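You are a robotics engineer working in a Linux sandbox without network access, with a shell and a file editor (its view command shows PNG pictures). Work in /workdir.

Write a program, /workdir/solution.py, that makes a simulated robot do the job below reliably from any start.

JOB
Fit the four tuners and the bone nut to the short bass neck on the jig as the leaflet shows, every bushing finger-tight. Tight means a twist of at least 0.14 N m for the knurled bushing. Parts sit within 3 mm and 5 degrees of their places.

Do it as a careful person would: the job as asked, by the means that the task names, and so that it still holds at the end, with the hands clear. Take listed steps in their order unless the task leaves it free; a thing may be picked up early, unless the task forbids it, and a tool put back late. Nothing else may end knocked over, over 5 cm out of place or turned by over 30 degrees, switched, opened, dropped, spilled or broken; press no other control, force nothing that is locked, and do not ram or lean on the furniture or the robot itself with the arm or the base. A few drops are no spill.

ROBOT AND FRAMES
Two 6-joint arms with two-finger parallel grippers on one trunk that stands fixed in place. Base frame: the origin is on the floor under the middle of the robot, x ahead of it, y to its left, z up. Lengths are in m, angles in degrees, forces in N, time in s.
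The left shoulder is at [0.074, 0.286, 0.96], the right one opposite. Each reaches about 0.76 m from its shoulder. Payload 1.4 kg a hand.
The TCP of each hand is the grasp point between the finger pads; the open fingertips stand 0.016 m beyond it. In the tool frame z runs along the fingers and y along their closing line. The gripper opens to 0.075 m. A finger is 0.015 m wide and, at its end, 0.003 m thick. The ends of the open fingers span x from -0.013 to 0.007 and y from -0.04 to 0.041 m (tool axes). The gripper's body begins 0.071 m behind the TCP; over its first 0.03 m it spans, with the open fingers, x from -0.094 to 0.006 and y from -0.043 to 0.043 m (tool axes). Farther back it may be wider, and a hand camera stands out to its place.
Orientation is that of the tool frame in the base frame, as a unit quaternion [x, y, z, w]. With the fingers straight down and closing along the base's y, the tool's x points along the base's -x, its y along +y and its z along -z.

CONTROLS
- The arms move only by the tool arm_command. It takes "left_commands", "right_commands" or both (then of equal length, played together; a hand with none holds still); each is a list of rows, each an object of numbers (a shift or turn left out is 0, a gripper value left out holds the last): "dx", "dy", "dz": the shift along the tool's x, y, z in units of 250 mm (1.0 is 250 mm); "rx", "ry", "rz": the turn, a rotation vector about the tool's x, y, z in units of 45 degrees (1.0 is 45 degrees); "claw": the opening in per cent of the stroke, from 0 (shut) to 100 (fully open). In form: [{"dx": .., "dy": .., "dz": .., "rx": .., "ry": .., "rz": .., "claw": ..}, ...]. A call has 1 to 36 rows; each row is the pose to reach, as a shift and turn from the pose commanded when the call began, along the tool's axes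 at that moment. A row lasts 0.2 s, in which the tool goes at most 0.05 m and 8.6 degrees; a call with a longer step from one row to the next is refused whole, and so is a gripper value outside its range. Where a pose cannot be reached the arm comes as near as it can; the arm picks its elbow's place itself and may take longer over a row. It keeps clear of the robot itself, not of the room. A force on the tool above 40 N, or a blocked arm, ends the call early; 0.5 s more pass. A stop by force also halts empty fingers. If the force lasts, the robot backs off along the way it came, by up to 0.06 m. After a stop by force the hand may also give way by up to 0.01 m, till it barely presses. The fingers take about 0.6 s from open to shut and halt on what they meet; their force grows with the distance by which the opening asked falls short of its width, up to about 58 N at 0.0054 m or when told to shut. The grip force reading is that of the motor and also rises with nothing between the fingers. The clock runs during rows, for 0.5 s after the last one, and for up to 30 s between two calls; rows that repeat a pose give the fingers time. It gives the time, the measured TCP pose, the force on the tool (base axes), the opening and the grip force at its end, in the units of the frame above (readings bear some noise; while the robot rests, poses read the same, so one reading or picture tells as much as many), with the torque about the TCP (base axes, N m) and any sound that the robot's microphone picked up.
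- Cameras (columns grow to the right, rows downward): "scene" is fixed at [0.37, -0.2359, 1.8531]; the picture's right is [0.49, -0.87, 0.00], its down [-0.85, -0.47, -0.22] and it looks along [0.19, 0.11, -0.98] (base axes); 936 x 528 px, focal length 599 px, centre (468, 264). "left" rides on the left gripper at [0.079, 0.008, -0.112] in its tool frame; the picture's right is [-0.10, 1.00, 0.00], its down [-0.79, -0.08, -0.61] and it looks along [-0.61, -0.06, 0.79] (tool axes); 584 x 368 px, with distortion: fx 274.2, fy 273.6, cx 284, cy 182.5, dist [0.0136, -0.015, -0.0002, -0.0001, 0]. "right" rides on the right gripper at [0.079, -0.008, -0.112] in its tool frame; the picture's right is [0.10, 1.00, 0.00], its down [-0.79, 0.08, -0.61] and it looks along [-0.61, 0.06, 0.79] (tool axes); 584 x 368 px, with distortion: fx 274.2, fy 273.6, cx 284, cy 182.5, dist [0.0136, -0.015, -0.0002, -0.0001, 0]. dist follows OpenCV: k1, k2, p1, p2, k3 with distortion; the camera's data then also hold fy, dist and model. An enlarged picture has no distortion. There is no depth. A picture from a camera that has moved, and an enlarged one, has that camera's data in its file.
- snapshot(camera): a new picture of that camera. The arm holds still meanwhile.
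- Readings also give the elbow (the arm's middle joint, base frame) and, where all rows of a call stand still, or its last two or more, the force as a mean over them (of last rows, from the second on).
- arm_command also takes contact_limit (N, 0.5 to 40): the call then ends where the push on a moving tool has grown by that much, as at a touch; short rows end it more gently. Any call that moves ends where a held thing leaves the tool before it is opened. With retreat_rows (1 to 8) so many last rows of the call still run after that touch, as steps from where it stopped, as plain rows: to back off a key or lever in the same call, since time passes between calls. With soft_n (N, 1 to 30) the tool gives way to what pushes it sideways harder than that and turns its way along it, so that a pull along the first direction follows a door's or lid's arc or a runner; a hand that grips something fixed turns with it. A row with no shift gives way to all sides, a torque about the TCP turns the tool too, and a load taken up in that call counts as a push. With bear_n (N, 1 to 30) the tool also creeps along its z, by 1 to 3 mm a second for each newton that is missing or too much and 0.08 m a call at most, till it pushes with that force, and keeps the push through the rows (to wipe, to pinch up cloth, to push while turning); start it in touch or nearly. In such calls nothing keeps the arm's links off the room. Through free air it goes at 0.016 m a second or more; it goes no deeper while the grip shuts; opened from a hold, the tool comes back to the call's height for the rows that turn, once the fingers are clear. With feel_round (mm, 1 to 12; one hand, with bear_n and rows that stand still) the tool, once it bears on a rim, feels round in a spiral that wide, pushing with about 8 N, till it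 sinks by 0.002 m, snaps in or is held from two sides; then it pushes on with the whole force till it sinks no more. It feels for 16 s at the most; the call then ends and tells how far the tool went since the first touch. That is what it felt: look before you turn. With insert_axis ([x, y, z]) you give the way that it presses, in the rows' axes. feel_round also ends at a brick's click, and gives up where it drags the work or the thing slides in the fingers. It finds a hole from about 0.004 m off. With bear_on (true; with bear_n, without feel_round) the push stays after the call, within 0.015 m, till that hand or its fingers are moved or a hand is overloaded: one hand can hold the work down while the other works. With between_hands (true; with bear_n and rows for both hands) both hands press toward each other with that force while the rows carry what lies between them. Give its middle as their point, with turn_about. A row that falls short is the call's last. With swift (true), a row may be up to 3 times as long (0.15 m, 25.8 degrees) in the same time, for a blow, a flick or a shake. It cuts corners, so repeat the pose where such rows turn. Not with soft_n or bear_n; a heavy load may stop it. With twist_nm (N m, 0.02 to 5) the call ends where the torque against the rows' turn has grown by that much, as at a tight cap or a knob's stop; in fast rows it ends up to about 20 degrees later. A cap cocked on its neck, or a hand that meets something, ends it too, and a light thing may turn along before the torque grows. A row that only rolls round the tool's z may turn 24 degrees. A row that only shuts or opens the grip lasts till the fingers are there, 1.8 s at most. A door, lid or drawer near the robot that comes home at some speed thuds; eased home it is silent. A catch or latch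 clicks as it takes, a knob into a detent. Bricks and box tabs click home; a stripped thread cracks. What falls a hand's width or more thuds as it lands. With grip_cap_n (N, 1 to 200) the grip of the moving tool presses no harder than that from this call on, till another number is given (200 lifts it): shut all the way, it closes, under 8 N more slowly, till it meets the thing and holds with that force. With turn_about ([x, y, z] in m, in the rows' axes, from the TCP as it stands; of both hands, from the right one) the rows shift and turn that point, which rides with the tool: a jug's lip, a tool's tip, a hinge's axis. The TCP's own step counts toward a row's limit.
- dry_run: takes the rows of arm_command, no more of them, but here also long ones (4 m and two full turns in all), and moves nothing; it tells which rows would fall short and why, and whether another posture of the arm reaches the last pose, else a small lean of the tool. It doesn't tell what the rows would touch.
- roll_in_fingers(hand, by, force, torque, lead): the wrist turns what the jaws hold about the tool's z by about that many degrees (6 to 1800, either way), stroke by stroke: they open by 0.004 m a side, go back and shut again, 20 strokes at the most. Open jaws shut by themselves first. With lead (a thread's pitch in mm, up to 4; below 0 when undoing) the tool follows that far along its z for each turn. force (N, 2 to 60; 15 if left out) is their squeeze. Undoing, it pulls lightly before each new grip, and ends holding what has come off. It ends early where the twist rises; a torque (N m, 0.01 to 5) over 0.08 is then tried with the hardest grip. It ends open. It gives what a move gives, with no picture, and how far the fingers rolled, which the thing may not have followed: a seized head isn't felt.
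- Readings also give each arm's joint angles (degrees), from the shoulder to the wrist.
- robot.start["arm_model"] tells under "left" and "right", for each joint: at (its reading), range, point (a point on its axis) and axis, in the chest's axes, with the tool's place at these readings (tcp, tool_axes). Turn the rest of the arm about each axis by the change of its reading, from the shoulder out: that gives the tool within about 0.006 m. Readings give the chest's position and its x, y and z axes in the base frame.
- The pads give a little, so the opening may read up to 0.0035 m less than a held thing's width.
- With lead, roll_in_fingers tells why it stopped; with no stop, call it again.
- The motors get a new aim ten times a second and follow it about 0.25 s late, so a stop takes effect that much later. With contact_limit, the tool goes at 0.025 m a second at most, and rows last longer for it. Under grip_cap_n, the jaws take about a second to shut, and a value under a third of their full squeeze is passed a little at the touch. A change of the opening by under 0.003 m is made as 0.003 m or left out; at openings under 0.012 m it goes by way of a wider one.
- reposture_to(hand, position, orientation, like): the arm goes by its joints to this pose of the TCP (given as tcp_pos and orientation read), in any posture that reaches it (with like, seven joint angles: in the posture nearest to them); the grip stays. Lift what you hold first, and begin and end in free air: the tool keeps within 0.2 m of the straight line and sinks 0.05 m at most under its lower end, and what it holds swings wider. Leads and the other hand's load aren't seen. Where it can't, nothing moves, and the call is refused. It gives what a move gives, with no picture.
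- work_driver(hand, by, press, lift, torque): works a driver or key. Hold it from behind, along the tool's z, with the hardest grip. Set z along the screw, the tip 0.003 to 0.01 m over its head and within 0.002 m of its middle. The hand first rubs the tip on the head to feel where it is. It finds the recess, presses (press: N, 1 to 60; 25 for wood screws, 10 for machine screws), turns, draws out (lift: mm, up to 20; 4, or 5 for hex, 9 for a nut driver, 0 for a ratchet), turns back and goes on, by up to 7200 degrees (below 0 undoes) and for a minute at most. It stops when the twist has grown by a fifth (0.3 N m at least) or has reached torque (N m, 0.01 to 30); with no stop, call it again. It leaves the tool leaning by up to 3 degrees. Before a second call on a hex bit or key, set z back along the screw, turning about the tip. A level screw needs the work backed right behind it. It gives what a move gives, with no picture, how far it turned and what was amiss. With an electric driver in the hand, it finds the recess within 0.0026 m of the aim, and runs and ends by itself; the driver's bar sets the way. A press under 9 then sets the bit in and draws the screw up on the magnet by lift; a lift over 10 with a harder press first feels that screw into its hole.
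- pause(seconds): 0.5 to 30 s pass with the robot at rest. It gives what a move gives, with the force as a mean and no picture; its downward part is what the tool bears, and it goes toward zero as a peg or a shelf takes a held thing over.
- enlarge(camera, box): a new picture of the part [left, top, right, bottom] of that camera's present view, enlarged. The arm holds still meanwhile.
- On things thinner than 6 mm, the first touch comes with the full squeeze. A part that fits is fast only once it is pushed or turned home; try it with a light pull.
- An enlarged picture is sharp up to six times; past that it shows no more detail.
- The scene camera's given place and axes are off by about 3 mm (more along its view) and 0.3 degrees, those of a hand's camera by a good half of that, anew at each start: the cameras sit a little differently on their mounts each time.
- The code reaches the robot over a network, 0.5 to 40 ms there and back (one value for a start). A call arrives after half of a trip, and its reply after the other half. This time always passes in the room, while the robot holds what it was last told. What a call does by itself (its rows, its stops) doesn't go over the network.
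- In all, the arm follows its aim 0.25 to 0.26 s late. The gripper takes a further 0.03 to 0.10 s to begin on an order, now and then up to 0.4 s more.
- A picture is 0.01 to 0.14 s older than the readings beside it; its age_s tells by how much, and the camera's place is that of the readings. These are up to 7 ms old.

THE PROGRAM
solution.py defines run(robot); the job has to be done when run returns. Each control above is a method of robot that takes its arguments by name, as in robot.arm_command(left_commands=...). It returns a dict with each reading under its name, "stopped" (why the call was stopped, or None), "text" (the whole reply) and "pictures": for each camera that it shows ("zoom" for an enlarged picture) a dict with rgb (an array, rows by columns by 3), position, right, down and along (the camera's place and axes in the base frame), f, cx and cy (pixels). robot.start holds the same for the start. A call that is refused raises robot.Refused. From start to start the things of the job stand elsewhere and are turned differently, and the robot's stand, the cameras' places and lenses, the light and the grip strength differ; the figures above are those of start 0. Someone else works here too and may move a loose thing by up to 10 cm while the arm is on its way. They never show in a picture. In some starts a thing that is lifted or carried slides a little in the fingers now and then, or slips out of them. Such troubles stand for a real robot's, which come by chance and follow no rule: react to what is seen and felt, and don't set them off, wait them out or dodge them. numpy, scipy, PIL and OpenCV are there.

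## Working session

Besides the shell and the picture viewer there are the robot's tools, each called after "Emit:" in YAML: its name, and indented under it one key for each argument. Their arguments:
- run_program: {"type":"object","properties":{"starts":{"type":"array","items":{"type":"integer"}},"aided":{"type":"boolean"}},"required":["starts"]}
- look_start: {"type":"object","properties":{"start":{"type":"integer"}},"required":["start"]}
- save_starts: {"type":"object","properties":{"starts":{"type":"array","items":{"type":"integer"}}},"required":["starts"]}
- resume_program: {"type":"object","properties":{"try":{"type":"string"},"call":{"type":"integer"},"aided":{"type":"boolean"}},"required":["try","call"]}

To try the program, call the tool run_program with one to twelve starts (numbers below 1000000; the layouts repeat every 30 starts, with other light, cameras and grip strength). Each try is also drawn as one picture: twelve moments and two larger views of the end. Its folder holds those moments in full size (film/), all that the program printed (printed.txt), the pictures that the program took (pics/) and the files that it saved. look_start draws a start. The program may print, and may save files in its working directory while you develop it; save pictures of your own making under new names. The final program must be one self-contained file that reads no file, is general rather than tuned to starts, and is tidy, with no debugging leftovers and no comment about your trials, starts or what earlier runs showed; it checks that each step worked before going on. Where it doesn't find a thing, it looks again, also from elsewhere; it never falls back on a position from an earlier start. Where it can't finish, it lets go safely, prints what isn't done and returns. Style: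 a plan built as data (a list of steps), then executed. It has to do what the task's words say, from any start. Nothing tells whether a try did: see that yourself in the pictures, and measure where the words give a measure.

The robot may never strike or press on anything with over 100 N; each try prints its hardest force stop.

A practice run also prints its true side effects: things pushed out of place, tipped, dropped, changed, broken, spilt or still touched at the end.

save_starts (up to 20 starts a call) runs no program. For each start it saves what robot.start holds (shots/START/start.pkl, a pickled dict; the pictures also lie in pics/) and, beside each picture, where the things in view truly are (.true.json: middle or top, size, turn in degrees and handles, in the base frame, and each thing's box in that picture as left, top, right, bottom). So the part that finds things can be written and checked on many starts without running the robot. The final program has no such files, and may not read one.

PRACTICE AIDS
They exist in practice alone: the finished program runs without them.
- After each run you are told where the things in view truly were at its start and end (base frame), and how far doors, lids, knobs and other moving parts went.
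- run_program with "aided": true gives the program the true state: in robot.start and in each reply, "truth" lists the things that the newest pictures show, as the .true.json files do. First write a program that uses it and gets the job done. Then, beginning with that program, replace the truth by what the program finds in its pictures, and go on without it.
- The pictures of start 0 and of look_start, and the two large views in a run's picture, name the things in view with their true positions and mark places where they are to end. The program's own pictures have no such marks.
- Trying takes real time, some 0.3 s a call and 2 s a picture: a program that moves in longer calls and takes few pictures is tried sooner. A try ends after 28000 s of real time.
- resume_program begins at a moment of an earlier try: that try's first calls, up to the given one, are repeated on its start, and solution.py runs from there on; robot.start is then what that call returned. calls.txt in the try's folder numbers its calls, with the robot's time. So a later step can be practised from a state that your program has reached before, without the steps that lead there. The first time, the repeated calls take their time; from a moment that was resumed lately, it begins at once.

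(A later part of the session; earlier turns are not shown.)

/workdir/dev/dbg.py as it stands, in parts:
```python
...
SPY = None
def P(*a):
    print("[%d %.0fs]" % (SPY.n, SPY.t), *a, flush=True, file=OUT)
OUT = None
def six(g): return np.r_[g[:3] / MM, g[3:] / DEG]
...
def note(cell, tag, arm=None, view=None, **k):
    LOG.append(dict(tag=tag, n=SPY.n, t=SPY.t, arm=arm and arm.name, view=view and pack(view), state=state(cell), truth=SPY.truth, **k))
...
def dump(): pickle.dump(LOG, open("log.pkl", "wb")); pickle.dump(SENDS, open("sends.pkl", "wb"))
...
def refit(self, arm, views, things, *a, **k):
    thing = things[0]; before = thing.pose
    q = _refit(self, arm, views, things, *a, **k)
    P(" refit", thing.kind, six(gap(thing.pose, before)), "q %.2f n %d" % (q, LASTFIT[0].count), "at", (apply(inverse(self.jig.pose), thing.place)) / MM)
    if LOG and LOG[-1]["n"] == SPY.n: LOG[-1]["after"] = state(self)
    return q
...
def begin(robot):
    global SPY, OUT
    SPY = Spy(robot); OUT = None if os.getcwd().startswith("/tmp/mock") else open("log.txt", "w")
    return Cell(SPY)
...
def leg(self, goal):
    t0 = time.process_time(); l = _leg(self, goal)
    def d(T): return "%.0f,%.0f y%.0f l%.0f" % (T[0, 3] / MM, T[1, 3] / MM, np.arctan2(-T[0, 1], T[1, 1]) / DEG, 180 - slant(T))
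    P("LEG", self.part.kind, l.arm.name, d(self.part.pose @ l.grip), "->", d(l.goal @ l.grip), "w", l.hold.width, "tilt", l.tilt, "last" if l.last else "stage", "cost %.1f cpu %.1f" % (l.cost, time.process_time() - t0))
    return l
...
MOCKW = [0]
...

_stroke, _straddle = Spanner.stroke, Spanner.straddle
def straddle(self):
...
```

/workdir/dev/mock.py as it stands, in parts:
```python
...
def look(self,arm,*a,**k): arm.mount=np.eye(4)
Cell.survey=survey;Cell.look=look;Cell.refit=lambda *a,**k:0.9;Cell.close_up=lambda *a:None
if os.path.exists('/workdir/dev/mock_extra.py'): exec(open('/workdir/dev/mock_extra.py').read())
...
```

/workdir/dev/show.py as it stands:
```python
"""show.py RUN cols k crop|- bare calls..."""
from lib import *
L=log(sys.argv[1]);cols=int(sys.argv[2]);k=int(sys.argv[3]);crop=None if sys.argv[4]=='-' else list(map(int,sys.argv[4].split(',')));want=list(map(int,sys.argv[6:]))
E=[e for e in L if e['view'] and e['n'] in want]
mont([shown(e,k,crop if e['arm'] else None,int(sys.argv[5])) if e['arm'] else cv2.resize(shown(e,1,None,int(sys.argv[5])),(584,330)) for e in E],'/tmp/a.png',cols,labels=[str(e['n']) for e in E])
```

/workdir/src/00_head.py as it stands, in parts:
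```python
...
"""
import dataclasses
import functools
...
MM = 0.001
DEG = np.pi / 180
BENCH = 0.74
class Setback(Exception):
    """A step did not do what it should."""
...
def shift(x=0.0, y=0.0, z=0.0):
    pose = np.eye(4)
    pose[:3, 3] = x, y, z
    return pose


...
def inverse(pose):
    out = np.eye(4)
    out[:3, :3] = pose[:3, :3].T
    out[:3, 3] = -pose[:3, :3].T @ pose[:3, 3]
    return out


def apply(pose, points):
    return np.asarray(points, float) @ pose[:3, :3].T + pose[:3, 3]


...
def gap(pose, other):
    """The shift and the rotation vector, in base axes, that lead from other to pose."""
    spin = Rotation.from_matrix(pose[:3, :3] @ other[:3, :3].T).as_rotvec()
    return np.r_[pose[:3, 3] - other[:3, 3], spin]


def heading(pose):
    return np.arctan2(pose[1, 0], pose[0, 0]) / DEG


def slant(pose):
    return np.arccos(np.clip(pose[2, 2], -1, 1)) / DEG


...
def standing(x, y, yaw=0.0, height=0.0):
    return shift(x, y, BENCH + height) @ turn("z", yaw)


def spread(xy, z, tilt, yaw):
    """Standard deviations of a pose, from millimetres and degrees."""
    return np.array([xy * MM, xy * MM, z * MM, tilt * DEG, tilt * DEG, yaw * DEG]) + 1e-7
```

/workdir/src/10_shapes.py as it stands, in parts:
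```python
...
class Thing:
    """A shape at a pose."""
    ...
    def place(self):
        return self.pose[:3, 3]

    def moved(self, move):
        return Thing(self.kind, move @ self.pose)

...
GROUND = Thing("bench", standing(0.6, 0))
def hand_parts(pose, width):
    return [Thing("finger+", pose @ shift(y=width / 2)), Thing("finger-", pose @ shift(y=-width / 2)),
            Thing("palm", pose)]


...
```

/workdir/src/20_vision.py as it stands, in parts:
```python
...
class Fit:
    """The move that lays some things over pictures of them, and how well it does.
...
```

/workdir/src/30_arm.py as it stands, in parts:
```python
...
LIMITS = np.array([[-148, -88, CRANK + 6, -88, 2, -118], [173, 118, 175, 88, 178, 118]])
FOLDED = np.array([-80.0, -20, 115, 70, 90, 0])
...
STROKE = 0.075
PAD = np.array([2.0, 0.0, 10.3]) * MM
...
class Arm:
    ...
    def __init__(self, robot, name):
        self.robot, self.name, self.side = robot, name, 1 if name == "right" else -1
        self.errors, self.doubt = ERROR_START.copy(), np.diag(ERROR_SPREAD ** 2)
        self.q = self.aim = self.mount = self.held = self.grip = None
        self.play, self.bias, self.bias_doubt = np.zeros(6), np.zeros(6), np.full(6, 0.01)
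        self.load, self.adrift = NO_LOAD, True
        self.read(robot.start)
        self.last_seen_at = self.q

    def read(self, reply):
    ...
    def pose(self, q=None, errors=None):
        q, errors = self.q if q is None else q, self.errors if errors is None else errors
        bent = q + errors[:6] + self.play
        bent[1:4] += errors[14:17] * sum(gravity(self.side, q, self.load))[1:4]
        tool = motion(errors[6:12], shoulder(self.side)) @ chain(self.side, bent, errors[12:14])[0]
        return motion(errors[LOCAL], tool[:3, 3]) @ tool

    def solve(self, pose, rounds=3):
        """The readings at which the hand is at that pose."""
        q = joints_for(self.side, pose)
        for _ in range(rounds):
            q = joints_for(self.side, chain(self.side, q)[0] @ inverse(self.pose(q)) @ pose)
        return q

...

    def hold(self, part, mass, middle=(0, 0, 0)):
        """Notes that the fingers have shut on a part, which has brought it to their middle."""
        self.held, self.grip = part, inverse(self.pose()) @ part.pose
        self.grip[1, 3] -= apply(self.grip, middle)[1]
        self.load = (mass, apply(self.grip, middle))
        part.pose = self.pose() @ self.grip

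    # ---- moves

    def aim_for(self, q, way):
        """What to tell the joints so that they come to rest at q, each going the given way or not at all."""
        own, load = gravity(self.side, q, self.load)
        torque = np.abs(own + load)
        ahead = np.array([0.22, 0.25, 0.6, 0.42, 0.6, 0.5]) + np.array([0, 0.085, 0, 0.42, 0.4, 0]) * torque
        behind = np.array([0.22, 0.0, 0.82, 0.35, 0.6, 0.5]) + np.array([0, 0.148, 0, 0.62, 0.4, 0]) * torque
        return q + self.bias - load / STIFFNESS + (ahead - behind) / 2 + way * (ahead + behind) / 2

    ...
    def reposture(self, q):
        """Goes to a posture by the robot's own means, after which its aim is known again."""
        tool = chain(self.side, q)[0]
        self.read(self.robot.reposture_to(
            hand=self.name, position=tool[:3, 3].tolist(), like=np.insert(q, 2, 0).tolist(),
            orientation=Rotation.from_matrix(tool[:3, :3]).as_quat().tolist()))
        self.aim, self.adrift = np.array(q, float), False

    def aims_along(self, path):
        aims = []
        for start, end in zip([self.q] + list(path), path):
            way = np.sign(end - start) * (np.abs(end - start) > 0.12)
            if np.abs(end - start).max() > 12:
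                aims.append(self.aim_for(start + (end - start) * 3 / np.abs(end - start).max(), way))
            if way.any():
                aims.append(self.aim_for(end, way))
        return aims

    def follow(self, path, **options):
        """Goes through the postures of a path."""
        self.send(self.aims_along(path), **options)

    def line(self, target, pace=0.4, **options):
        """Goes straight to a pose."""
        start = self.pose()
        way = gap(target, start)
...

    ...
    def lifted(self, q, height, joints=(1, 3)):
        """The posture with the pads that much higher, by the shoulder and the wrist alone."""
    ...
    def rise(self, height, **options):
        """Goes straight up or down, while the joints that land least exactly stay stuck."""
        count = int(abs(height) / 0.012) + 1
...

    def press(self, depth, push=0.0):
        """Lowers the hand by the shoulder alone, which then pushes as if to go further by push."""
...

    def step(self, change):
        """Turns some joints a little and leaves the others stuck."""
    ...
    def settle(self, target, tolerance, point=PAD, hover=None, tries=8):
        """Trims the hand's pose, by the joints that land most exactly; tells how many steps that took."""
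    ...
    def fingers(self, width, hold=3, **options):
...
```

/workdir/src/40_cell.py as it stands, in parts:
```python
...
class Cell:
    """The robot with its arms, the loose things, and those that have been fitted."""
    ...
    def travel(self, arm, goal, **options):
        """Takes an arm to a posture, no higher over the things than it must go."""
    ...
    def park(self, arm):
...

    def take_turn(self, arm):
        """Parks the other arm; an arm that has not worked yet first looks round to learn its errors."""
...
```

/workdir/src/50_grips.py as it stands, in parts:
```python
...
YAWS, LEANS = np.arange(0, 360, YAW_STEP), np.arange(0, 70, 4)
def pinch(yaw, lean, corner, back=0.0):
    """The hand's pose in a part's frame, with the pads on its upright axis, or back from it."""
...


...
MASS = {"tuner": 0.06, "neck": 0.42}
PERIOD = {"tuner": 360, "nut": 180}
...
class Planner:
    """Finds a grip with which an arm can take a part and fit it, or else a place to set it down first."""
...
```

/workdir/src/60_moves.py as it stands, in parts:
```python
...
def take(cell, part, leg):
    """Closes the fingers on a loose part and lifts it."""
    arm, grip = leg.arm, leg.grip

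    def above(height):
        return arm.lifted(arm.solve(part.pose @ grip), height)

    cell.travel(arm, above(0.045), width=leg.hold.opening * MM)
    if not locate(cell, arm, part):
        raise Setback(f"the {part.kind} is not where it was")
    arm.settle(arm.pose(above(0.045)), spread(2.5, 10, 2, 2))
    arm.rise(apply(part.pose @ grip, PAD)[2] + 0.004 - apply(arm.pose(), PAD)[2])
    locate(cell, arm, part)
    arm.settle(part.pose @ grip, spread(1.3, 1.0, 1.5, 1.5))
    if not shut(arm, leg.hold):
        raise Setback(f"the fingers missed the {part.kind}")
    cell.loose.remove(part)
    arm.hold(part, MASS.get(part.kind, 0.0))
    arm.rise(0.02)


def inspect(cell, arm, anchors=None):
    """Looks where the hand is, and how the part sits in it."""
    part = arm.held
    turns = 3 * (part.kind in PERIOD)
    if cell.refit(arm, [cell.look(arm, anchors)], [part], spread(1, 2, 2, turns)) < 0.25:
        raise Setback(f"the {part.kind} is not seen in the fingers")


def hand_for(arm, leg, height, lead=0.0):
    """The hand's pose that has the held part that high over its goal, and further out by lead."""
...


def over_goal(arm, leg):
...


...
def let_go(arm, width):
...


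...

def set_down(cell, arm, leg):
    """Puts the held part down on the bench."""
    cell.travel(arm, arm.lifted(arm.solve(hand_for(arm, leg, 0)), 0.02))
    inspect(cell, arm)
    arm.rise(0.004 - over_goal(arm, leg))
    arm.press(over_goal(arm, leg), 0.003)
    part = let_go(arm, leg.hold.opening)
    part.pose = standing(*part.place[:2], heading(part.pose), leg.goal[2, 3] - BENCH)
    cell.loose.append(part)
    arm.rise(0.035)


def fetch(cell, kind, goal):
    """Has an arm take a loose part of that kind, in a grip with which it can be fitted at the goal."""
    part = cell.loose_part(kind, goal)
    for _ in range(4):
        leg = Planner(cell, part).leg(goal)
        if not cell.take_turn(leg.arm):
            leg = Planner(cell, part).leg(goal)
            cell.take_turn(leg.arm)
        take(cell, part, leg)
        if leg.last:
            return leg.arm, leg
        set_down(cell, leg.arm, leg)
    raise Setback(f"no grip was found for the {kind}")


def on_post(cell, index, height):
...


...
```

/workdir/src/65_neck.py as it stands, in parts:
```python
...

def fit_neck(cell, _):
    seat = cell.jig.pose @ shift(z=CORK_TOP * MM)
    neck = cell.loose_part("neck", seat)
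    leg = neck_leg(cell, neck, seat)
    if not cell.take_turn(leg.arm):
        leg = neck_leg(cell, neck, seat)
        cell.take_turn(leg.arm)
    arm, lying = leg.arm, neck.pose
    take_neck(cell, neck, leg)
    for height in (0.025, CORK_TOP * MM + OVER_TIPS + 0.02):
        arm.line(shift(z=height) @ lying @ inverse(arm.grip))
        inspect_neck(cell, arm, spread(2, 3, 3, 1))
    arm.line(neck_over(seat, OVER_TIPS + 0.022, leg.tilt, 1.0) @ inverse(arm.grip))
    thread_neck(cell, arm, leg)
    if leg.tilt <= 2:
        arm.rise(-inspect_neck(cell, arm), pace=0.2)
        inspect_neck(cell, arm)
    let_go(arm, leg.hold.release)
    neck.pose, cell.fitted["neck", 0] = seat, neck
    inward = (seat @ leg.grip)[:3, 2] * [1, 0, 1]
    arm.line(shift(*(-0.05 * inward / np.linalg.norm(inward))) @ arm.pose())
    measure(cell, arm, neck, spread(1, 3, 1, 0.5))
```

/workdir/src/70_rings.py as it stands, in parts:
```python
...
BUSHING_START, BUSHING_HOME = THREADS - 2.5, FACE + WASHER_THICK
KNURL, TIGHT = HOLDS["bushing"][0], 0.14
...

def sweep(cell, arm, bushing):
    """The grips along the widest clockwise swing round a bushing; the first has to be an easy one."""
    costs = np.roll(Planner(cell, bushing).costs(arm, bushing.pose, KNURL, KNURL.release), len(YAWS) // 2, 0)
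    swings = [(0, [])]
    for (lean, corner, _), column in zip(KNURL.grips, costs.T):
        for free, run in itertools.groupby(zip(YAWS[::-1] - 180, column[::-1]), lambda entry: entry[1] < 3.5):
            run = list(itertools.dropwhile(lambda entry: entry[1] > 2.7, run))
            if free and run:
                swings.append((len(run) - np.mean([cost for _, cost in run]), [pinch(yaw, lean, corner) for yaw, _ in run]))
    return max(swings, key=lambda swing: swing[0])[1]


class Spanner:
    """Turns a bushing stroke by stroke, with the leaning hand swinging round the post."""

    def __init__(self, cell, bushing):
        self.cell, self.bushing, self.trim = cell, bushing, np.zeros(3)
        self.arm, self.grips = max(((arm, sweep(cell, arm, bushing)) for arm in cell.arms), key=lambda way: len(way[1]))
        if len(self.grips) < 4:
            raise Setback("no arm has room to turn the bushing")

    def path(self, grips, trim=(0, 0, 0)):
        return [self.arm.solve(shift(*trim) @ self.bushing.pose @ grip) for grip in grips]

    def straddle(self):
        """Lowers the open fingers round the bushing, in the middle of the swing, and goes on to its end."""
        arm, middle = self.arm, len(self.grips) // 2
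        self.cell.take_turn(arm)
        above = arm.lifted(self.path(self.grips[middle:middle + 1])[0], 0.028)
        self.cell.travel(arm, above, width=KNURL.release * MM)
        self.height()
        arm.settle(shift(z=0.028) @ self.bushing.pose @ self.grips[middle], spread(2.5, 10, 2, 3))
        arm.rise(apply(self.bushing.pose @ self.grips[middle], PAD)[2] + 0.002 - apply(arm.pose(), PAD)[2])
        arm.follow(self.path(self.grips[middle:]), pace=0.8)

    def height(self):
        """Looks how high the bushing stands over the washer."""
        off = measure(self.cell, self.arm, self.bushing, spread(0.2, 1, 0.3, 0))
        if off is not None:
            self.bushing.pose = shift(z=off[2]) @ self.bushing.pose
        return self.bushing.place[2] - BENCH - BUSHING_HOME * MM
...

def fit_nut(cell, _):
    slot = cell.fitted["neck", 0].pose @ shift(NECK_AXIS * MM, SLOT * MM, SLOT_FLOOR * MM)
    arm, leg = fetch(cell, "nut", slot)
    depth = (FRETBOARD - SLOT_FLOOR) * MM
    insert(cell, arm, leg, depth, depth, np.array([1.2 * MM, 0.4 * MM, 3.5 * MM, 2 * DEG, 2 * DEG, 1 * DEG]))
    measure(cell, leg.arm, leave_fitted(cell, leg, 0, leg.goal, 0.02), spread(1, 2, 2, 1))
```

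```bash
cd /workdir; cat runs/023_start1/log.txt | grep -v "look l\|refit bushing" | cut -c1-250
```

```text
[514 0s] resumed 020_start1 513 off 0.09
[515 900s]  fingers 34.0 -> 33.8  0 N
[516 901s] SWEEP left lean 52 yaw 66..-48
[519 907s]  settle [ -7.2   2.7 -11.8  -0.7   2.2  -0.6] -> [-1.9  1.3 -4.  -0.2  0.6 -0.2] 1 steps 
[521 912s]  idle twist 0.04 Mz 0.02 F [-3.9 -1.6  0.3]
[524 921s]   ! stopped in row 7 (left hand): the torque grew by the amount asked; the commanded pose is now the measured one []
[524 921s]   HALT time_s: 920.7 | left_tcp_pos: [0.6571, 0.4095, 0.806] | left_orientation: [-0.387, 0.807, 0.184, 0.406] | left_ft_force: [-2.6, 1.3, -1.2] | left_moment: [0.03, 0.02, -0.07] | left_grip_width: 0.0198 | left_grip_force: 19.0 | left_j
[524 921s] STROKE f20 w 19.8 start [-2.6 -2.9 -2.5] trim [-1.8 -2.  -1.8] end [ 0.3 -0.5 -3.2] z 47.6 lag0 0.0 F [-2.6  1.3 -1.2] Mz -0.07 twist -0.09
[524 921s] yaw 50.149704041905935
[529 932s]   ! stopped in row 11 (left hand): the held thing left the tool; the commanded pose is now the measured one []
[529 932s]   HALT time_s: 931.7 | left_tcp_pos: [0.6518, 0.4075, 0.8106] | left_orientation: [-0.249, 0.865, 0.128, 0.416] | left_ft_force: [-1.9, -1.3, 3.8] | left_mean force: [-0.78, -2.23, 3.49] | left_moment: [-0.03, -0.06, -0.01] | left_grip_wid
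[529 932s] STROKE f30 w 12.7 start [-0.4  1.1 -0.9] trim [-3.2 -2.9 -5.1] end [ 5.3  3.  -6.7] z 47.9 lag0 0.0 F [-1.9 -1.3  3.8] Mz -0.01 twist -0.01
[529 932s] yaw 31.866982146224903
[532 937s]   ! stopped in row 5 (left hand): the torque grew by the amount asked; the commanded pose is now the measured one []
[532 937s]   HALT time_s: 937.0 | left_tcp_pos: [0.6579, 0.4068, 0.8054] | left_orientation: [-0.478, 0.76, 0.225, 0.377] | left_ft_force: [-3.8, 1.3, -2.4] | left_moment: [0.07, -0.07, -0.32] | left_grip_width: 0.0198 | left_grip_force: 35.6 | left_
[532 937s] STROKE f40 w 19.8 start [-0.1  0.9 -0.4] trim [-3.2 -2.3 -5.3] end [ 1.   1.6 -0.9] z 48.0 lag0 0.0 F [-3.8  1.3 -2.4] Mz -0.32 twist -0.35
[532 937s] yaw 63.09499088769626
[537 946s] STROKE f40 w 20.0 start [0.8 1.3 1.1] trim [-2.9 -3.8 -4.7] end [ 2.1 -1.2  0.2] z 47.9 lag0 -0.7 F [ 2.7  0.1 -0.6] Mz 0.24 twist 0.25
[537 946s] yaw 33.542298753471314
[542 956s] STROKE f200 w 19.5 start [0.5 1.3 2.1] trim [-3.6 -4.  -6.1] end [ 2.6 -1.   1. ] z 47.8 lag0 -0.7 F [ 2.4 -0.3 -0.8] Mz 0.29 twist 0.30
[542 956s] yaw 33.90917333355341
[545 963s] STROKE f200 w 19.5 start [ 0.4 -1.5  1.3] trim [-3.3 -5.1 -5.2] end [ 0.6 -2.4  0.6] z 47.8 lag0 -0.6 F [ 2.2  0.6 -1.8] Mz 0.12 twist 0.12
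[545 963s] yaw 33.14356600710486
[548 976s]   ! stopped in row 26 (left hand): the held thing left the tool; the commanded pose is now the measured one []
[548 976s]   HALT time_s: 975.7 | left_tcp_pos: [0.6606, 0.4152, 0.8095] | left_orientation: [0.352, 0.823, -0.166, 0.414] | left_ft_force: [-2.7, -2.2, 0.4] | left_mean force: [-2.11, -2.49, 0.16] | left_moment: [0.04, -0.01, 0.01] | left_grip_width
[548 976s] STROKE f200 w 11.4 start [ 0.3 -0.5 -1.1] trim [-3.1 -5.5 -6. ] end [-5.5  4.4 -4.3] z 47.9 lag0 0.0 F [-2.7 -2.2  0.4] Mz 0.01 twist 0.01
[548 976s] yaw -46.53645995764027
[549 977s]  fingers 34.0 -> 34.6  0 N
[552 980s] reposture [-0.   0.   0.  -0.  -0.1 -0. ]
[552 980s] STEP fit_bushing
[552 980s] LEG bushing left 374,-96 y-0 l32 -> 658,364 y0 l32 w 20.3 tilt 0.0 last cost 1.0 cpu 1.6
[555 988s]  settle [ 4.   2.9  2.7  0.1 -0.7  1.1] -> [ 1.   1.2  1.8  0.1 -0.1  0.3] 1 steps 
[562 996s]  settle [-1.6  4.7 -8.5  1.2  0.6  0.2] -> [-0.8 -0.9 -0.9  0.6 -0.9  0.1] 5 steps 
[563 999s]  fingers 13.3 -> 19.8  16 N
[570 1009s]  settle [  5.5  -9.  -21.1   0.2  -1.2  -0.8] -> [-0.7 -0.9 -3.1  1.  -0.2  0.3] 4 steps 
[571 1009s]  settle [-0.9  1.1 -3.2  1.1 -0.4  0.4]
[572 1012s]  press [ -2.3   0.3 -13.2  -0.2   1.2   0.1] of 15.2 F [-2.0, -0.6, 0.0] part [662.7 363.6  65.9]
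[576 1016s]  settle [ 2.   1.7 -6.1  1.3 -1.7  0.4] -> [-0.4 -0.1 -0.2  0.1 -1.2  2.4] 3 steps FAILED
[577 1018s]  press [-0.5 -0.1 -5.8 -0.1  0.5 -0. ] of 6.7 F [-0.7, 0.2, 0.4] part [662.9 364.3  54.3]
[579 1020s]  fingers 34.0 -> 33.8  0 N
[581 1022s] STEP tighten
[581 1022s] SWEEP left lean 52 yaw 66..-54
[585 1027s]  settle [-4.8 -5.7 -9.4 -0.2  2.   0.2] -> [-1.1 -1.5 -5.2  0.3  0.7  0.2] 2 steps 
[587 1032s]  idle twist 0.06 Mz 0.04 F [-3.8 -1.6  0.1]
[592 1048s] STROKE f20 w 20.0 start [ 1.7  2.6 -0.4] trim [-1.6 -0.6 -3.4] end [ 1.1 -2.5 -1.8] z 53.4 lag0 0.0 F [-3.5 -0.7  0.5] Mz 0.06 twist 0.09
[594 1062s] STROKE f20 w 20.0 start [-0.  -2.2  0.1] trim [-1.6 -2.1 -3.3] end [-1.  -0.9 -0.7] z 53.4 lag0 -0.1 F [-4.4 -0.9 -0.5] Mz 0.04 twist 0.07
[596 1074s] STROKE f20 w 20.0 start [0.1 0.1 0.5] trim [-1.5 -2.1 -3. ] end [-0.1 -1.8 -1. ] z 53.4 lag0 -0.0 F [-4.1 -1.2  0.6] Mz 0.05 twist 0.08
[599 1087s] STROKE f200 w 19.5 start [-1.7 -0.  -0.5] trim [-2.7 -2.1 -3.3] end [-0.5 -1.2 -1.4] z 53.1 lag0 -0.1 F [-3.8 -1.5 -0.5] Mz 0.04 twist 0.07
[601 1100s] STROKE f200 w 19.2 start [1.2 0.4 0.6] trim [-1.8 -1.8 -2.9] end [-0.1 -1.6 -0.3] z 53.1 lag0 -0.1 F [-5.2 -1.3 -0.7] Mz 0.09 twist 0.13
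[603 1112s] STROKE f200 w 19.5 start [-0.4 -0.2 -0.4] trim [-2.1 -1.9 -3.2] end [-0.4 -0.8 -1.1] z 53.1 lag0 -0.1 F [-4.4 -1.6  0.5] Mz 0.06 twist 0.09
[606 1125s] STROKE f200 w 19.5 start [-0.9 -0.4  0.1] trim [-2.7 -2.2 -3.1] end [-0.8 -0.6 -1. ] z 53.1 lag0 -0.1 F [-2.2 -0.9  0.8] Mz 0.05 twist 0.07
[608 1140s] STROKE f200 w 19.5 start [ 1.6 -0.6  1.2] trim [-1.6 -2.6 -2.2] end [-0.2 -1.7  0.2] z 53.1 lag0 -0.0 F [-4.6 -1.  -0.1] Mz 0.04 twist 0.08
[610 1152s] STROKE f200 w 19.5 start [0.1 0.6 0.1] trim [-1.5 -2.2 -2.2] end [ 0.7 -1.9 -1.1] z 53.1 lag0 0.0 F [-4.7 -1.8  0. ] Mz 0.05 twist 0.09
[613 1166s] STROKE f200 w 19.8 start [-0.8 -0.4 -1.6] trim [-2.1 -2.4 -3.3] end [-0.4 -1.2 -2.4] z 53.1 lag0 -0.0 F [-4.8 -1.9  0.1] Mz 0.06 twist 0.10
[615 1179s] STROKE f200 w 19.8 start [1.4 0.7 0.5] trim [-1.1 -2.  -3. ] end [ 0.3 -1.9 -0.6] z 53.1 lag0 -0.0 F [-4.5 -1.5  0.7] Mz 0.06 twist 0.10
[617 1192s] STROKE f200 w 19.8 start [-2.  -0.4 -1.9] trim [-2.5 -2.3 -4.3] end [-0.3 -0.5 -2.8] z 53.1 lag0 -0.0 F [-4.5 -1.9  0.5] Mz 0.08 twist 0.11
[620 1205s] STROKE f200 w 19.8 start [2.  0.1 1.7] trim [-1.1 -2.2 -3.1] end [ 0.1 -1.5  0.5] z 53.1 lag0 -0.0 F [-3.3 -1.1  0.6] Mz 0.05 twist 0.08
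[622 1217s] STROKE f200 w 19.8 start [-2.   0.3 -0.9] trim [-2.5 -2.  -3.8] end [-0.8 -1.2 -1.8] z 53.1 lag0 -0.1 F [-6.1 -1.1  0.7] Mz 0.03 twist 0.07
[624 1229s] STROKE f200 w 19.2 start [ 0.3  0.2 -0.7] trim [-2.3 -1.9 -4.3] end [ 0.5 -1.9 -1.3] z 53.1 lag0 0.0 F [-4.7 -2.1 -0.3] Mz 0.01 twist 0.05
[627 1243s] STROKE f200 w 19.2 start [2.3 0.3 2.3] trim [-0.7 -1.7 -2.7] end [ 0.8 -2.1  1.1] z 53.1 lag0 -0.0 F [-4.8 -3.7 -1.1] Mz 0.06 twist 0.11
[629 1256s] STROKE f200 w 19.0 start [-0.7 -0.2 -0.7] trim [-1.2 -1.9 -3.2] end [-0.3 -1.  -1.6] z 53.1 lag0 -0.1 F [-3.8 -2.   0.4] Mz 0.08 twist 0.11
[631 1268s] STROKE f200 w 19.0 start [-1.1 -0.4 -0.6] trim [-2.  -2.1 -3.6] end [-0.4 -1.6 -1.5] z 53.1 lag0 -0.1 F [-4.7 -0.2  0.2] Mz 0.05 twist 0.08
[634 1282s]   ! stopped in row 19 (left hand): the held thing left the tool; the commanded pose is now the measured one []
[634 1282s]   HALT time_s: 1281.9 | left_tcp_pos: [0.6579, 0.3707, 0.8125] | left_orientation: [0.166, 0.883, -0.083, 0.43] | left_ft_force: [-1.8, -0.5, 1.1] | left_moment: [0.05, -0.01, 0.04] | left_grip_width: 0.0143 | left_grip_force: 0.0 | left_
[634 1282s] STROKE f200 w 14.3 start [0.1 0.7 0.5] trim [-1.9 -1.7 -3.3] end [-3.3  1.1 -4.3] z 53.1 lag0 0.0 F [-1.8 -0.5  1.1] Mz 0.04 twist 0.04
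[637 1288s]   ! stopped in row 6 (left hand): the torque grew by the amount asked; the commanded pose is now the measured one []
[637 1288s]   HALT time_s: 1288.5 | left_tcp_pos: [0.6576, 0.3622, 0.8106] | left_orientation: [-0.478, 0.763, 0.218, 0.376] | left_ft_force: [-2.7, 2.8, -1.3] | left_moment: [0.0, -0.03, -0.14] | left_grip_width: 0.019 | left_grip_force: 36.8 | left
[637 1288s] STROKE f200 w 19.0 start [-0.1 -0.8 -1.1] trim [-2.  -2.2 -4.1] end [ 0.8  0.9 -1.5] z 53.1 lag0 0.0 F [-2.7  2.8 -1.3] Mz -0.14 twist -0.17
[638 1290s]  fingers 34.0 -> 34.1  0 N
[640 1292s] SETBACK the bushing is not tight on its washer
[642 1298s] STEP fit_nut
[642 1298s] LEG nut left 483,-165 y-2 l52 -> 643,229 y0 l52 w 4.8 tilt 0.0 last cost 1.0 cpu 0.1
[644 1305s]  refit nut [ 0.9  0.2  0.   0.   0.  -0.1] q 0.71 n 33 at [-171.4 -574.6    0. ]
[645 1307s]  settle [ 2.9  7.6  2.3  0.1 -0.1  0.7] -> [ 0.1 -1.8  4.3 -0.9 -0.9 -0.2] 1 steps 
[647 1309s]  refit nut [ 0.1 -0.6  0.   0.  -0.  -0.5] q 0.46 n 36 at [-171.3 -575.2    0. ]
[651 1314s]  settle [ -2.8   1.5 -16.1   0.3   0.1  -0.7] -> [-1.  -0.5 -0.1 -0.8 -0.2 -0.2] 4 steps 
[652 1316s]  fingers 0.0 -> 3.9  32 N
[655 1321s]  refit nut [ 0.  -0.1  0.  -0.  -0.  -0. ] q 0.31 n 22 at [ -10.9 -174.6   76.1]
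[657 1324s]  settle [  5.   -6.2 -17.1  -0.4  -1.4  -0.7] -> [-0.5 -0.3 -1.   1.3  0.1 -0.1] 2 steps 
[658 1324s]  refit nut [0. 0. 0. 0. 0. 0.] q 0.24 n 23 at [  -8.1 -179.8   60.2]
[658 1324s] SETBACK the nut is not seen in the fingers
[658 1324s] END
```

```bash
cd /workdir; grep "refit bushing" runs/023_start1/log.txt | sed -n '9,40p' | cut -c1-150; cd dev; python show.py 023 3 2 170,90,410,270 0 589 598 612 633 655 658
```

```text
[541 952s]  refit bushing [-0.  0. -0.  0.  0.  0.] q 0.66 n 34 at [-0.   0.  47.8]
[544 959s]  refit bushing [-0.  0. -0. -0.  0. -0.] q 0.76 n 25 at [-0.   0.  47.8]
[547 966s]  refit bushing [-0.   0.   0.1 -0.   0.   0. ] q 0.67 n 30 at [-0.   0.  47.9]
[551 979s]  refit bushing [ 0.   0.  -0.3 -0.   0.   0. ] q 0.65 n 66 at [ 0.   0.  47.6]
[554 986s]  refit bushing [ 0.1 -0.3 -0.   0.   0.   0. ] q 0.66 n 72 at [-284.8 -505.3    0. ]
[557 990s]  refit bushing [ 0.4 -0.5  0.   0.  -0.  -0. ] q 0.53 n 75 at [-284.3 -505.8    0. ]
[566 1004s]  refit bushing [ 0.1 -0.1  1.  -0.1  0.2  0. ] q 0.72 n 74 at [  0.4 -35.1  97.1]
[571 1009s]  refit bushing [-0.  -0.  -0.  -0.1  0.1 -0. ] q 0.74 n 75 at [  3.4 -45.7  79.2]
[573 1012s]  refit bushing [-0.  -0.   0.1 -0.1 -0.  -0. ] q 0.68 n 74 at [  0.7 -46.3  66.1]
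[581 1022s]  refit bushing [-0.   0.   0.3 -0.   0.   0. ] q 0.71 n 53 at [ -0.  -45.   53.8]
[583 1025s]  refit bushing [-0.  -0.  -0.3  0.  -0.   0. ] q 0.73 n 64 at [ -0.  -45.   53.2]
[589 1038s]  refit bushing [-0.   0.   0.1 -0.   0.  -0. ] q 0.62 n 34 at [ -0.  -45.   53.4]
[591 1041s]  refit bushing [ 0. -0.  0. -0. -0. -0.] q 0.79 n 26 at [  0.  -45.   53.4]
[598 1081s]  refit bushing [-0.   0.  -0.3  0.  -0.  -0. ] q 0.46 n 28 at [ -0.  -45.   53.1]
[605 1119s]  refit bushing [0. 0. 0. 0. 0. 0.] q 0.17 n 29 at [  0.  -45.   53.1]
[612 1159s]  refit bushing [0. 0. 0. 0. 0. 0.] q 0.19 n 28 at [  0.  -45.   53.1]
[619 1198s]  refit bushing [0. 0. 0. 0. 0. 0.] q 0.20 n 27 at [  0.  -45.   53.1]
[626 1236s]  refit bushing [0. 0. 0. 0. 0. 0.] q 0.20 n 24 at [  0.  -45.   53.1]
[633 1275s]  refit bushing [0. 0. 0. 0. 0. 0.] q 0.05 n 27 at [  0.  -45.   53.1]
[636 1286s]  refit bushing [0. 0. 0. 0. 0. 0.] q 0.09 n 31 at [  0.  -45.   53.1]
[640 1292s]  refit bushing [0. 0. 0. 0. 0. 0.] q 0.28 n 61 at [  0.  -45.   53.1]
```

View /tmp/a.png

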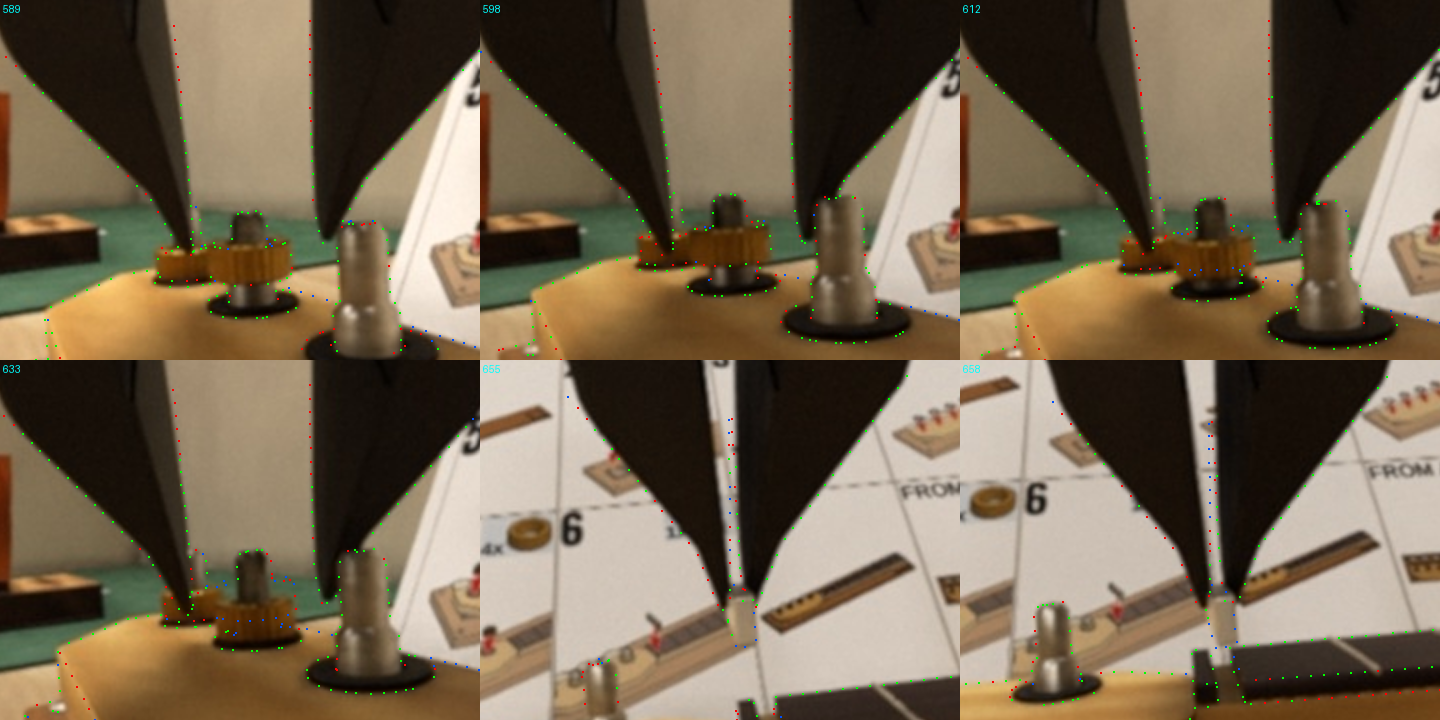

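```bash
cd /workdir; python - <<'E'
p='src/70_rings.py';s=open(p).read()
a=s.index("def sweep");b=s.index("def fit_nut")
s=s[:a]+'''def sweep(cell, arm, bushing):
    """The lean and the headings of the widest clockwise swing round a bushing; it has to begin at ease."""
    costs = np.roll(Planner(cell, bushing).costs(arm, bushing.pose, KNURL, KNURL.release), len(YAWS) // 2, 0)
    swings = [(0, 0, 0, 0)]
    for (lean, *_), column in zip(KNURL.grips, costs.T):
        for free, run in itertools.groupby(zip(YAWS[::-1] - 180, column[::-1]), lambda entry: entry[1] < 3.5):
            run = np.array(list(itertools.dropwhile(lambda entry: entry[1] > 2.7, run)))
            if free and len(run):
                swings.append((len(run) - run[:, 1].mean(), lean, run[0, 0], run[-1, 0]))
    return max(swings)


class Spanner:
    """Turns a bushing stroke by stroke, with the leaning hand swinging round the post."""

    SHORT = 5

    def __init__(self, cell, index):
        self.cell, self.bushing, self.trim = cell, cell.fitted["bushing", index], np.zeros(3)
        self.home = on_post(cell, index, BUSHING_HOME)
        swings = {arm: sweep(cell, arm, self.bushing) for arm in cell.arms}
        self.arm = max(swings, key=swings.get)
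        _, lean, first, last = swings[self.arm]
        self.angle = first - last
        if self.angle < 30:
            raise Setback("no arm has room to turn the bushing")
        self.grips = [pinch(yaw, lean, KNURL.corners[0]) for yaw in np.linspace(first, last, int(self.angle / 7.2) + 2)]

    @property
    def height(self):
        """How high the bushing stands over the washer."""
        return self.bushing.place[2] - self.home[2, 3]

    def look(self):
        anchors = [thing for thing in self.cell.fitted.values() if thing is not self.bushing]
        view = self.cell.look(self.arm, anchors)
        others = anchors + hand_parts(self.arm.pose(), self.arm.width) + [GROUND]
        guesses = [Thing("bushing", shift(z=z) @ self.home) for z in np.arange(0, 0.0075, MM)]
        fits = {guess: Fit([view], [guess], others, guess.place, spread(0.3, 2, 0.3, 0), (3, 1.5)) for guess in guesses}
        best = max(fits, key=lambda guess: fits[guess].quality)
        if fits[best].quality > 0.35:
            self.bushing.pose = shift(z=best.moved(fits[best].move).place[2] - self.home[2, 3]) @ self.home

    def swing(self, grips, trim=(0, 0, 0), **options):
        self.arm.follow([self.arm.solve(shift(*trim) @ self.bushing.pose @ grip) for grip in grips], **options)

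    def straddle(self):
        """Lowers the open fingers round the bushing, in the middle of the swing."""
        arm, grip = self.arm, self.grips[len(self.grips) // 2]
        self.cell.take_turn(arm)
        self.cell.travel(arm, arm.lifted(arm.solve(self.bushing.pose @ grip), 0.028), width=KNURL.release * MM)
        self.look()
        arm.settle(shift(z=0.028) @ self.bushing.pose @ grip, spread(2.5, 10, 2, 3))
        arm.rise(apply(self.bushing.pose @ grip, PAD)[2] + 0.002 - apply(arm.pose(), PAD)[2])

    def swing_back(self):
        """Opens and goes back to the first grip; each miss there trims the swings that follow."""
        turns = [np.linalg.norm(gap(self.bushing.pose @ grip, self.arm.pose())[3:]) for grip in self.grips]
        grips = self.grips[max(np.argmin(turns) - 1, 0)::-1]
        for _ in range(5):
            self.swing(grips, self.trim, width=KNURL.release * MM, wait=2)
            self.look()
            miss = self.arm.miss(self.bushing.pose @ self.grips[0], PAD)[0][:3]
            near = np.abs(miss).max() < 0.003
            self.trim = np.clip(self.trim + (0.4 if near else 0.8) * miss, -0.01, 0.01)
            if near:
                return
            grips = self.grips[1:3] + self.grips[3::-1]
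        raise Setback("the fingers do not get round the bushing")

    def stroke(self, force, length=None):
        """Swings clockwise with that grip; tells the twist felt at the end, or None if the fingers came off."""
        self.swing_back()
        width = (KNURL.width - 7 if force else KNURL.release) * MM
        try:
            self.swing(self.grips[1:length], width=width, wait=3, grip_cap_n=force or KNURL.force)
        except Halt:
            return None
        if force and self.arm.width < (KNURL.width - 3.5) * MM:
            return None
        return self.arm.moment[2] + np.cross(self.arm.pose()[:3, 3] - self.bushing.place, self.arm.force)[2]

    def is_tight(self, idle):
        """Short strokes with the hardest grip, till the bushing has twice borne the twist or runs freely."""
        twists = []
        while len(twists) < 8:
            twist = self.stroke(200, self.SHORT)
            twists.append(0.6 * TIGHT if twist is None else twist - idle)
            if sum(twist > 1.2 * TIGHT for twist in twists) == 2 or max(twists) < 0.5 * TIGHT:
                break
        return sum(twist > 1.2 * TIGHT for twist in twists) == 2


def tighten(cell, index):
    """Runs a bushing down with long, light strokes and makes it tight with short, hard ones."""
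    spanner = Spanner(cell, index)
    spanner.straddle()
    idle, tight = spanner.stroke(0, spanner.SHORT) or 0.0, False
    for _ in range(6 + int(3000 / spanner.angle)):
        free = spanner.stroke(KNURL.force) is not None
        spanner.bushing.pose = shift(z=-min(spanner.angle / 360 * MM, max(spanner.height, 0))) @ spanner.bushing.pose
        tight = (spanner.height < 0.3 * MM or not free) and spanner.is_tight(idle)
        if tight:
            break
    spanner.arm.fingers(KNURL.release * MM)
    spanner.arm.rise(0.028)
    spanner.look()
    if not tight or spanner.height > 1.2 * MM:
        raise Setback("the bushing is not tight on its washer")


'''+s[b:]
open(p,'w').write(s)

p='src/60_moves.py';s=open(p).read()
s=s.replace('''    part = arm.held
    turns = 3 * (part.kind in PERIOD)
    if cell.refit(arm, [cell.look(arm, anchors)], [part], spread(1, 2, 2, turns)) < 0.25:
        raise Setback(f"the {part.kind} is not seen in the fingers")
''','''    part = arm.held
    if not arm.holding():
        raise Setback(f"the {part.kind} has slipped out of the fingers")
    cell.refit(arm, [cell.look(arm, anchors)], [part], spread(1, 2, 2, 3 * (part.kind in PERIOD)))
''')
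s=s.replace('''    arm.hold(part, MASS.get(part.kind, 0.0))
''','''    arm.hold(part, MASS.get(part.kind, 0.0))
''')
s=s.replace('''def set_down(cell, arm, leg):
    """Puts the held part down on the bench."""
    cell.travel(arm, arm.lifted(arm.solve(hand_for(arm, leg, 0)), 0.02))
    inspect(cell, arm)
    arm.rise(0.004 - over_goal(arm, leg))
    arm.press(over_goal(arm, leg), 0.003)
    part = let_go(arm, leg.hold.opening)
    part.pose = standing(*part.place[:2], heading(part.pose), leg.goal[2, 3] - BENCH)
''','''def set_down(cell, arm, goal):
    """Puts the held part down, upright, at a free place."""
    cell.travel(arm, arm.lifted(arm.solve(goal @ inverse(arm.grip)), 0.02))
    with contextlib.suppress(Setback):
        inspect(cell, arm)
    arm.settle(goal @ inverse(arm.grip), spread(2, 15, 2, 4), arm.grip[:3, 3], 0.015, 4)
    arm.press(arm.held.place[2] - goal[2, 3], 0.002)
    part = let_go(arm, arm.width / MM + 16)
    part.pose = standing(*part.place[:2], heading(part.pose), goal[2, 3] - BENCH)
''')
s=s.replace("set_down(cell, leg.arm, leg)","set_down(cell, leg.arm, leg.goal)")
open(p,'w').write(s)

p='src/00_head.py';s=open(p).read()
s=s.replace("import dataclasses","import contextlib\nimport dataclasses")
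open(p,'w').write(s)

p='src/30_arm.py';s=open(p).read()
s=s.replace('''        self.held, self.grip = part, inverse(self.pose()) @ part.pose
''','''        self.held, self.grip = part, inverse(self.pose()) @ part.pose
        self.taken_from, self.held_width = part.pose, self.width
''')
s=s.replace('''    # ---- moves
''','''    def holding(self):
        return self.held is not None and self.width > max(0.5 * self.held_width, self.held_width - 0.005)

    # ---- moves
''')
s=s.replace("self.q = self.aim = self.mount = self.held = self.grip = None","self.q = self.aim = self.mount = self.held = self.grip = self.taken_from = self.held_width = None")
s=s.replace('''    def aims_along(self''','''    def find_aim(self):
        """Ends being adrift; the hand has to be in free air."""
        if self.adrift:
            self.reposture(np.clip(self.aim_for(self.q, 0), LIMITS[0] + 1, LIMITS[1] - 1))

    def aims_along(self''')
open(p,'w').write(s)
p='src/70_rings.py';s=open(p).read()
s=s.replace("    spanner.arm.rise(0.028)\n","    spanner.arm.rise(0.028)\n    spanner.arm.find_aim()\n")
open(p,'w').write(s)

p='src/65_neck.py';s=open(p).read()
s=s.replace('''def fit_neck(cell, _):''','''def leave_neck(arm, leg):
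    """Opens the fingers and draws them off the neck the way they came."""
    inward = arm.pose()[:3, 2] * [1, 0, 1]
    let_go(arm, leg.hold.release)
    arm.line(shift(*(-0.05 * inward / np.linalg.norm(inward))) @ arm.pose())


def fit_neck(cell, _):''')
s=s.replace('''    let_go(arm, leg.hold.release)
    neck.pose, cell.fitted["neck", 0] = seat, neck
    inward = (seat @ leg.grip)[:3, 2] * [1, 0, 1]
    arm.line(shift(*(-0.05 * inward / np.linalg.norm(inward))) @ arm.pose())
''','''    leave_neck(arm, leg)
    neck.pose, cell.fitted["neck", 0] = seat, neck
''')
open(p,'w').write(s)
E
cat > src/90_plan.py <<'E'
# ---------------------------------------------------------------- the plan

Step = collections.namedtuple("Step", "name action index")
POSTS = range(4)
PLAN = ([Step(f"tuner {i + 1} in its pocket", fit_tuner, i) for i in POSTS]
        + [Step("the neck over the posts", fit_neck, 0)]
        + [Step(f"washer {i + 1} on its post", fit_washer, i) for i in POSTS]
        + [step for i in POSTS for step in (Step(f"bushing {i + 1} on its post", fit_bushing, i),
                                            Step(f"bushing {i + 1} tight", tighten, i))]
        + [Step("the nut in its slot", fit_nut, 0)])
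TRIES = 5


def stand_down(cell, arm):
    """Frees a hand after a setback: what it still holds goes back where it came from."""
    if arm.aim is not None and arm.holding():
        set_down(cell, arm, arm.taken_from)
    elif arm.aim is not None and np.abs(arm.q - FOLDED).max() > 5:
        let_go(arm, min(arm.width / MM + 12, STROKE / MM))
        arm.rise(0.05)
    if arm.aim is not None:
        arm.find_aim()
    cell.park(arm)


def carry_out(cell, step):
    """Does a step; after each setback the hands are freed and everything is looked for anew."""
    for attempt in range(TRIES):
        try:
            if attempt or not cell.fitted:
                for arm in cell.arms:
                    stand_down(cell, arm)
                cell.survey()
            step.action(cell, step.index)
            return True
        except (Setback, cell.robot.Refused) as trouble:
            print(f"{step.name}: {trouble}")
    return False


def run(robot):
    cell = Cell(robot)
    left = list(itertools.dropwhile(lambda step: carry_out(cell, step), PLAN))
    for arm in cell.arms:
        with contextlib.suppress(Setback, robot.Refused):
            stand_down(cell, arm)
    print("Not done: " + "; ".join(step.name for step in left) if left else "The job is done.")
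E
sed -i 's/^import contextlib/import collections\nimport contextlib/' src/00_head.py
python - <<'E'
p='/workdir/dev/dbg.py';s=open(p).read()
a=s.index("_stroke, _straddle")
s=s[:a]+'''_stroke, _straddle, _back = Spanner.stroke, Spanner.straddle, Spanner.swing_back
def straddle(self):
    MOCKW[0] = self.arm.mock_width = 0.02
    g = self.grips
    P("SWEEP", self.arm.name, "lean %.0f yaw %.0f..%.0f" % (180 - slant(g[0]), *[np.arctan2(-T[0, 1], T[1, 1]) / DEG for T in (g[0], g[-1])]))
    _straddle(self)
def swing_back(self):
    n = SPY.n; _back(self); self.m0 = six(self.arm.miss(self.bushing.pose @ self.grips[0], PAD)[0])[:3], (SPY.n - n) // 2
def stroke(self, force, length=None):
    arm = self.arm
    r = _stroke(self, force, length)
    P("STROKE f%d" % force, "short" if length else "long", "w %.1f" % (arm.width / MM), "start", *self.m0, "trim", self.trim / MM, "end", six(arm.miss(self.bushing.pose @ self.grips[:length][-1], PAD)[0])[:3], "h %.1f" % (self.height / MM), "twist", r and "%.2f" % r)
    if os.getcwd().startswith("/tmp/mock") and force == 200 and self.height < 1e-4: return 0.3
    return r
Spanner.stroke, Spanner.straddle, Spanner.swing_back = stroke, straddle, swing_back
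_carry_out, _survey, _run = carry_out, Cell.survey, run
def print(*a, flush=False, file=None):
    import builtins
    if file is None and OUT is not None: P("PRINT", *a)
    builtins.print(*a, flush=flush, file=file)
def carry_out(cell, step):
    P("STEP", step.name); note(cell, "step", step=step.name)
    r = _carry_out(cell, step); dump(); return r
def survey(self):
    try: _survey(self)
    finally: P("SURVEY", collections.Counter(t.kind for t in self.loose).most_common())
Cell.survey = survey
_panorama = Cell.panorama
def panorama(self):
    v = _panorama(self); note(self, "panorama", None, v); return v
Cell.panorama = panorama
def run_from(cell, first=0, last=None):
    try:
        left = list(itertools.dropwhile(lambda step: carry_out(cell, step), PLAN[first:last]))
        for arm in cell.arms:
            with contextlib.suppress(Setback, SPY.Refused): stand_down(cell, arm)
        P("LEFT", [s.name for s in left]); note(cell, "end")
    except Exception:
        traceback.print_exc()
    dump()
def run(robot):
    run_from(begin(robot))
'''
open(p,'w').write(s)
p='/workdir/dev/mock.py';s=open(p).read()
s=s.replace("Cell.close_up=lambda *a:None","Cell.close_up=lambda *a:None;Spanner.look=lambda s:None")
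open(p,'w').write(s)
E
python dev/build.py dev/dbg.py; (python dev/mock.py $(seq 0 9) > /tmp/m0.txt 2>&1 &  python dev/mock.py $(seq 10 19) > /tmp/m1.txt 2>&1; wait); cat /tmp/m0.txt /tmp/m1.txt | grep -E "^mock|LEFT|Error|: [a-z]+ [a-z]+ " | cut -c1-200
```

```text
built 1856 lines
Still running in the background as job /tmp/bash_jobs.1000/4aa965201a3b (pid 5172).
```

```bash
cat /tmp/m0.txt /tmp/m1.txt | grep -E "^mock|LEFT|Error|: [a-z]+ [a-z]+ " | cut -c1-200; tail -3 /tmp/m0.txt /tmp/m1.txt | cut -c1-200; ps aux | grep mock.py | head
```

```text
[497 1444s] LEFT []
mock 0 sim 1445 s, cpu 67 s
[401 1257s] LEFT []
mock 1 sim 1258 s, cpu 44 s
[423 1334s] LEFT []
mock 2 sim 1335 s, cpu 47 s
[371 1196s] LEFT []
mock 3 sim 1196 s, cpu 42 s
[427 1312s] LEFT []
mock 4 sim 1312 s, cpu 60 s
[416 1303s] LEFT []
mock 5 sim 1304 s, cpu 52 s
[477 1387s] LEFT []
mock 6 sim 1387 s, cpu 84 s
bushing 2 on its post: the left arm has no clear way
bushing 2 on its post: the left arm has no clear way
[376 1200s] LEFT []
mock 7 sim 1200 s, cpu 62 s
[444 1312s] LEFT []
mock 8 sim 1312 s, cpu 59 s
[412 1267s] LEFT []
mock 10 sim 1268 s, cpu 50 s
[447 1313s] LEFT []
mock 11 sim 1313 s, cpu 46 s
[452 1323s] LEFT []
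mock 12 sim 1324 s, cpu 41 s
[365 1165s] LEFT []
mock 13 sim 1166 s, cpu 45 s
[385 1220s] LEFT []
mock 14 sim 1220 s, cpu 48 s
[430 1293s] LEFT []
mock 15 sim 1294 s, cpu 49 s
bushing 3 on its post: the left arm has no clear way
bushing 3 on its post: the left arm has no clear way
bushing 3 on its post: the left arm has no clear way
bushing 3 on its post: the left arm has no clear way
bushing 3 on its post: the left arm has no clear way
[286 800s] LEFT ['bushing 3 on its post', 'bushing 3 tight', 'bushing 4 on its post', 'bushing 4 tight', 'the nut in its slot']
mock 16 sim 800 s, cpu 52 s
[449 1317s] LEFT []
mock 17 sim 1318 s, cpu 61 s
[457 1363s] LEFT []
mock 18 sim 1364 s, cpu 61 s
[423 1323s] LEFT []
mock 19 sim 1323 s, cpu 67 s
agent     5212  0.0  0.0   4320  2672 ?        S    17:43   0:00 grep mock.pytail: option used in invalid context -- 3
```

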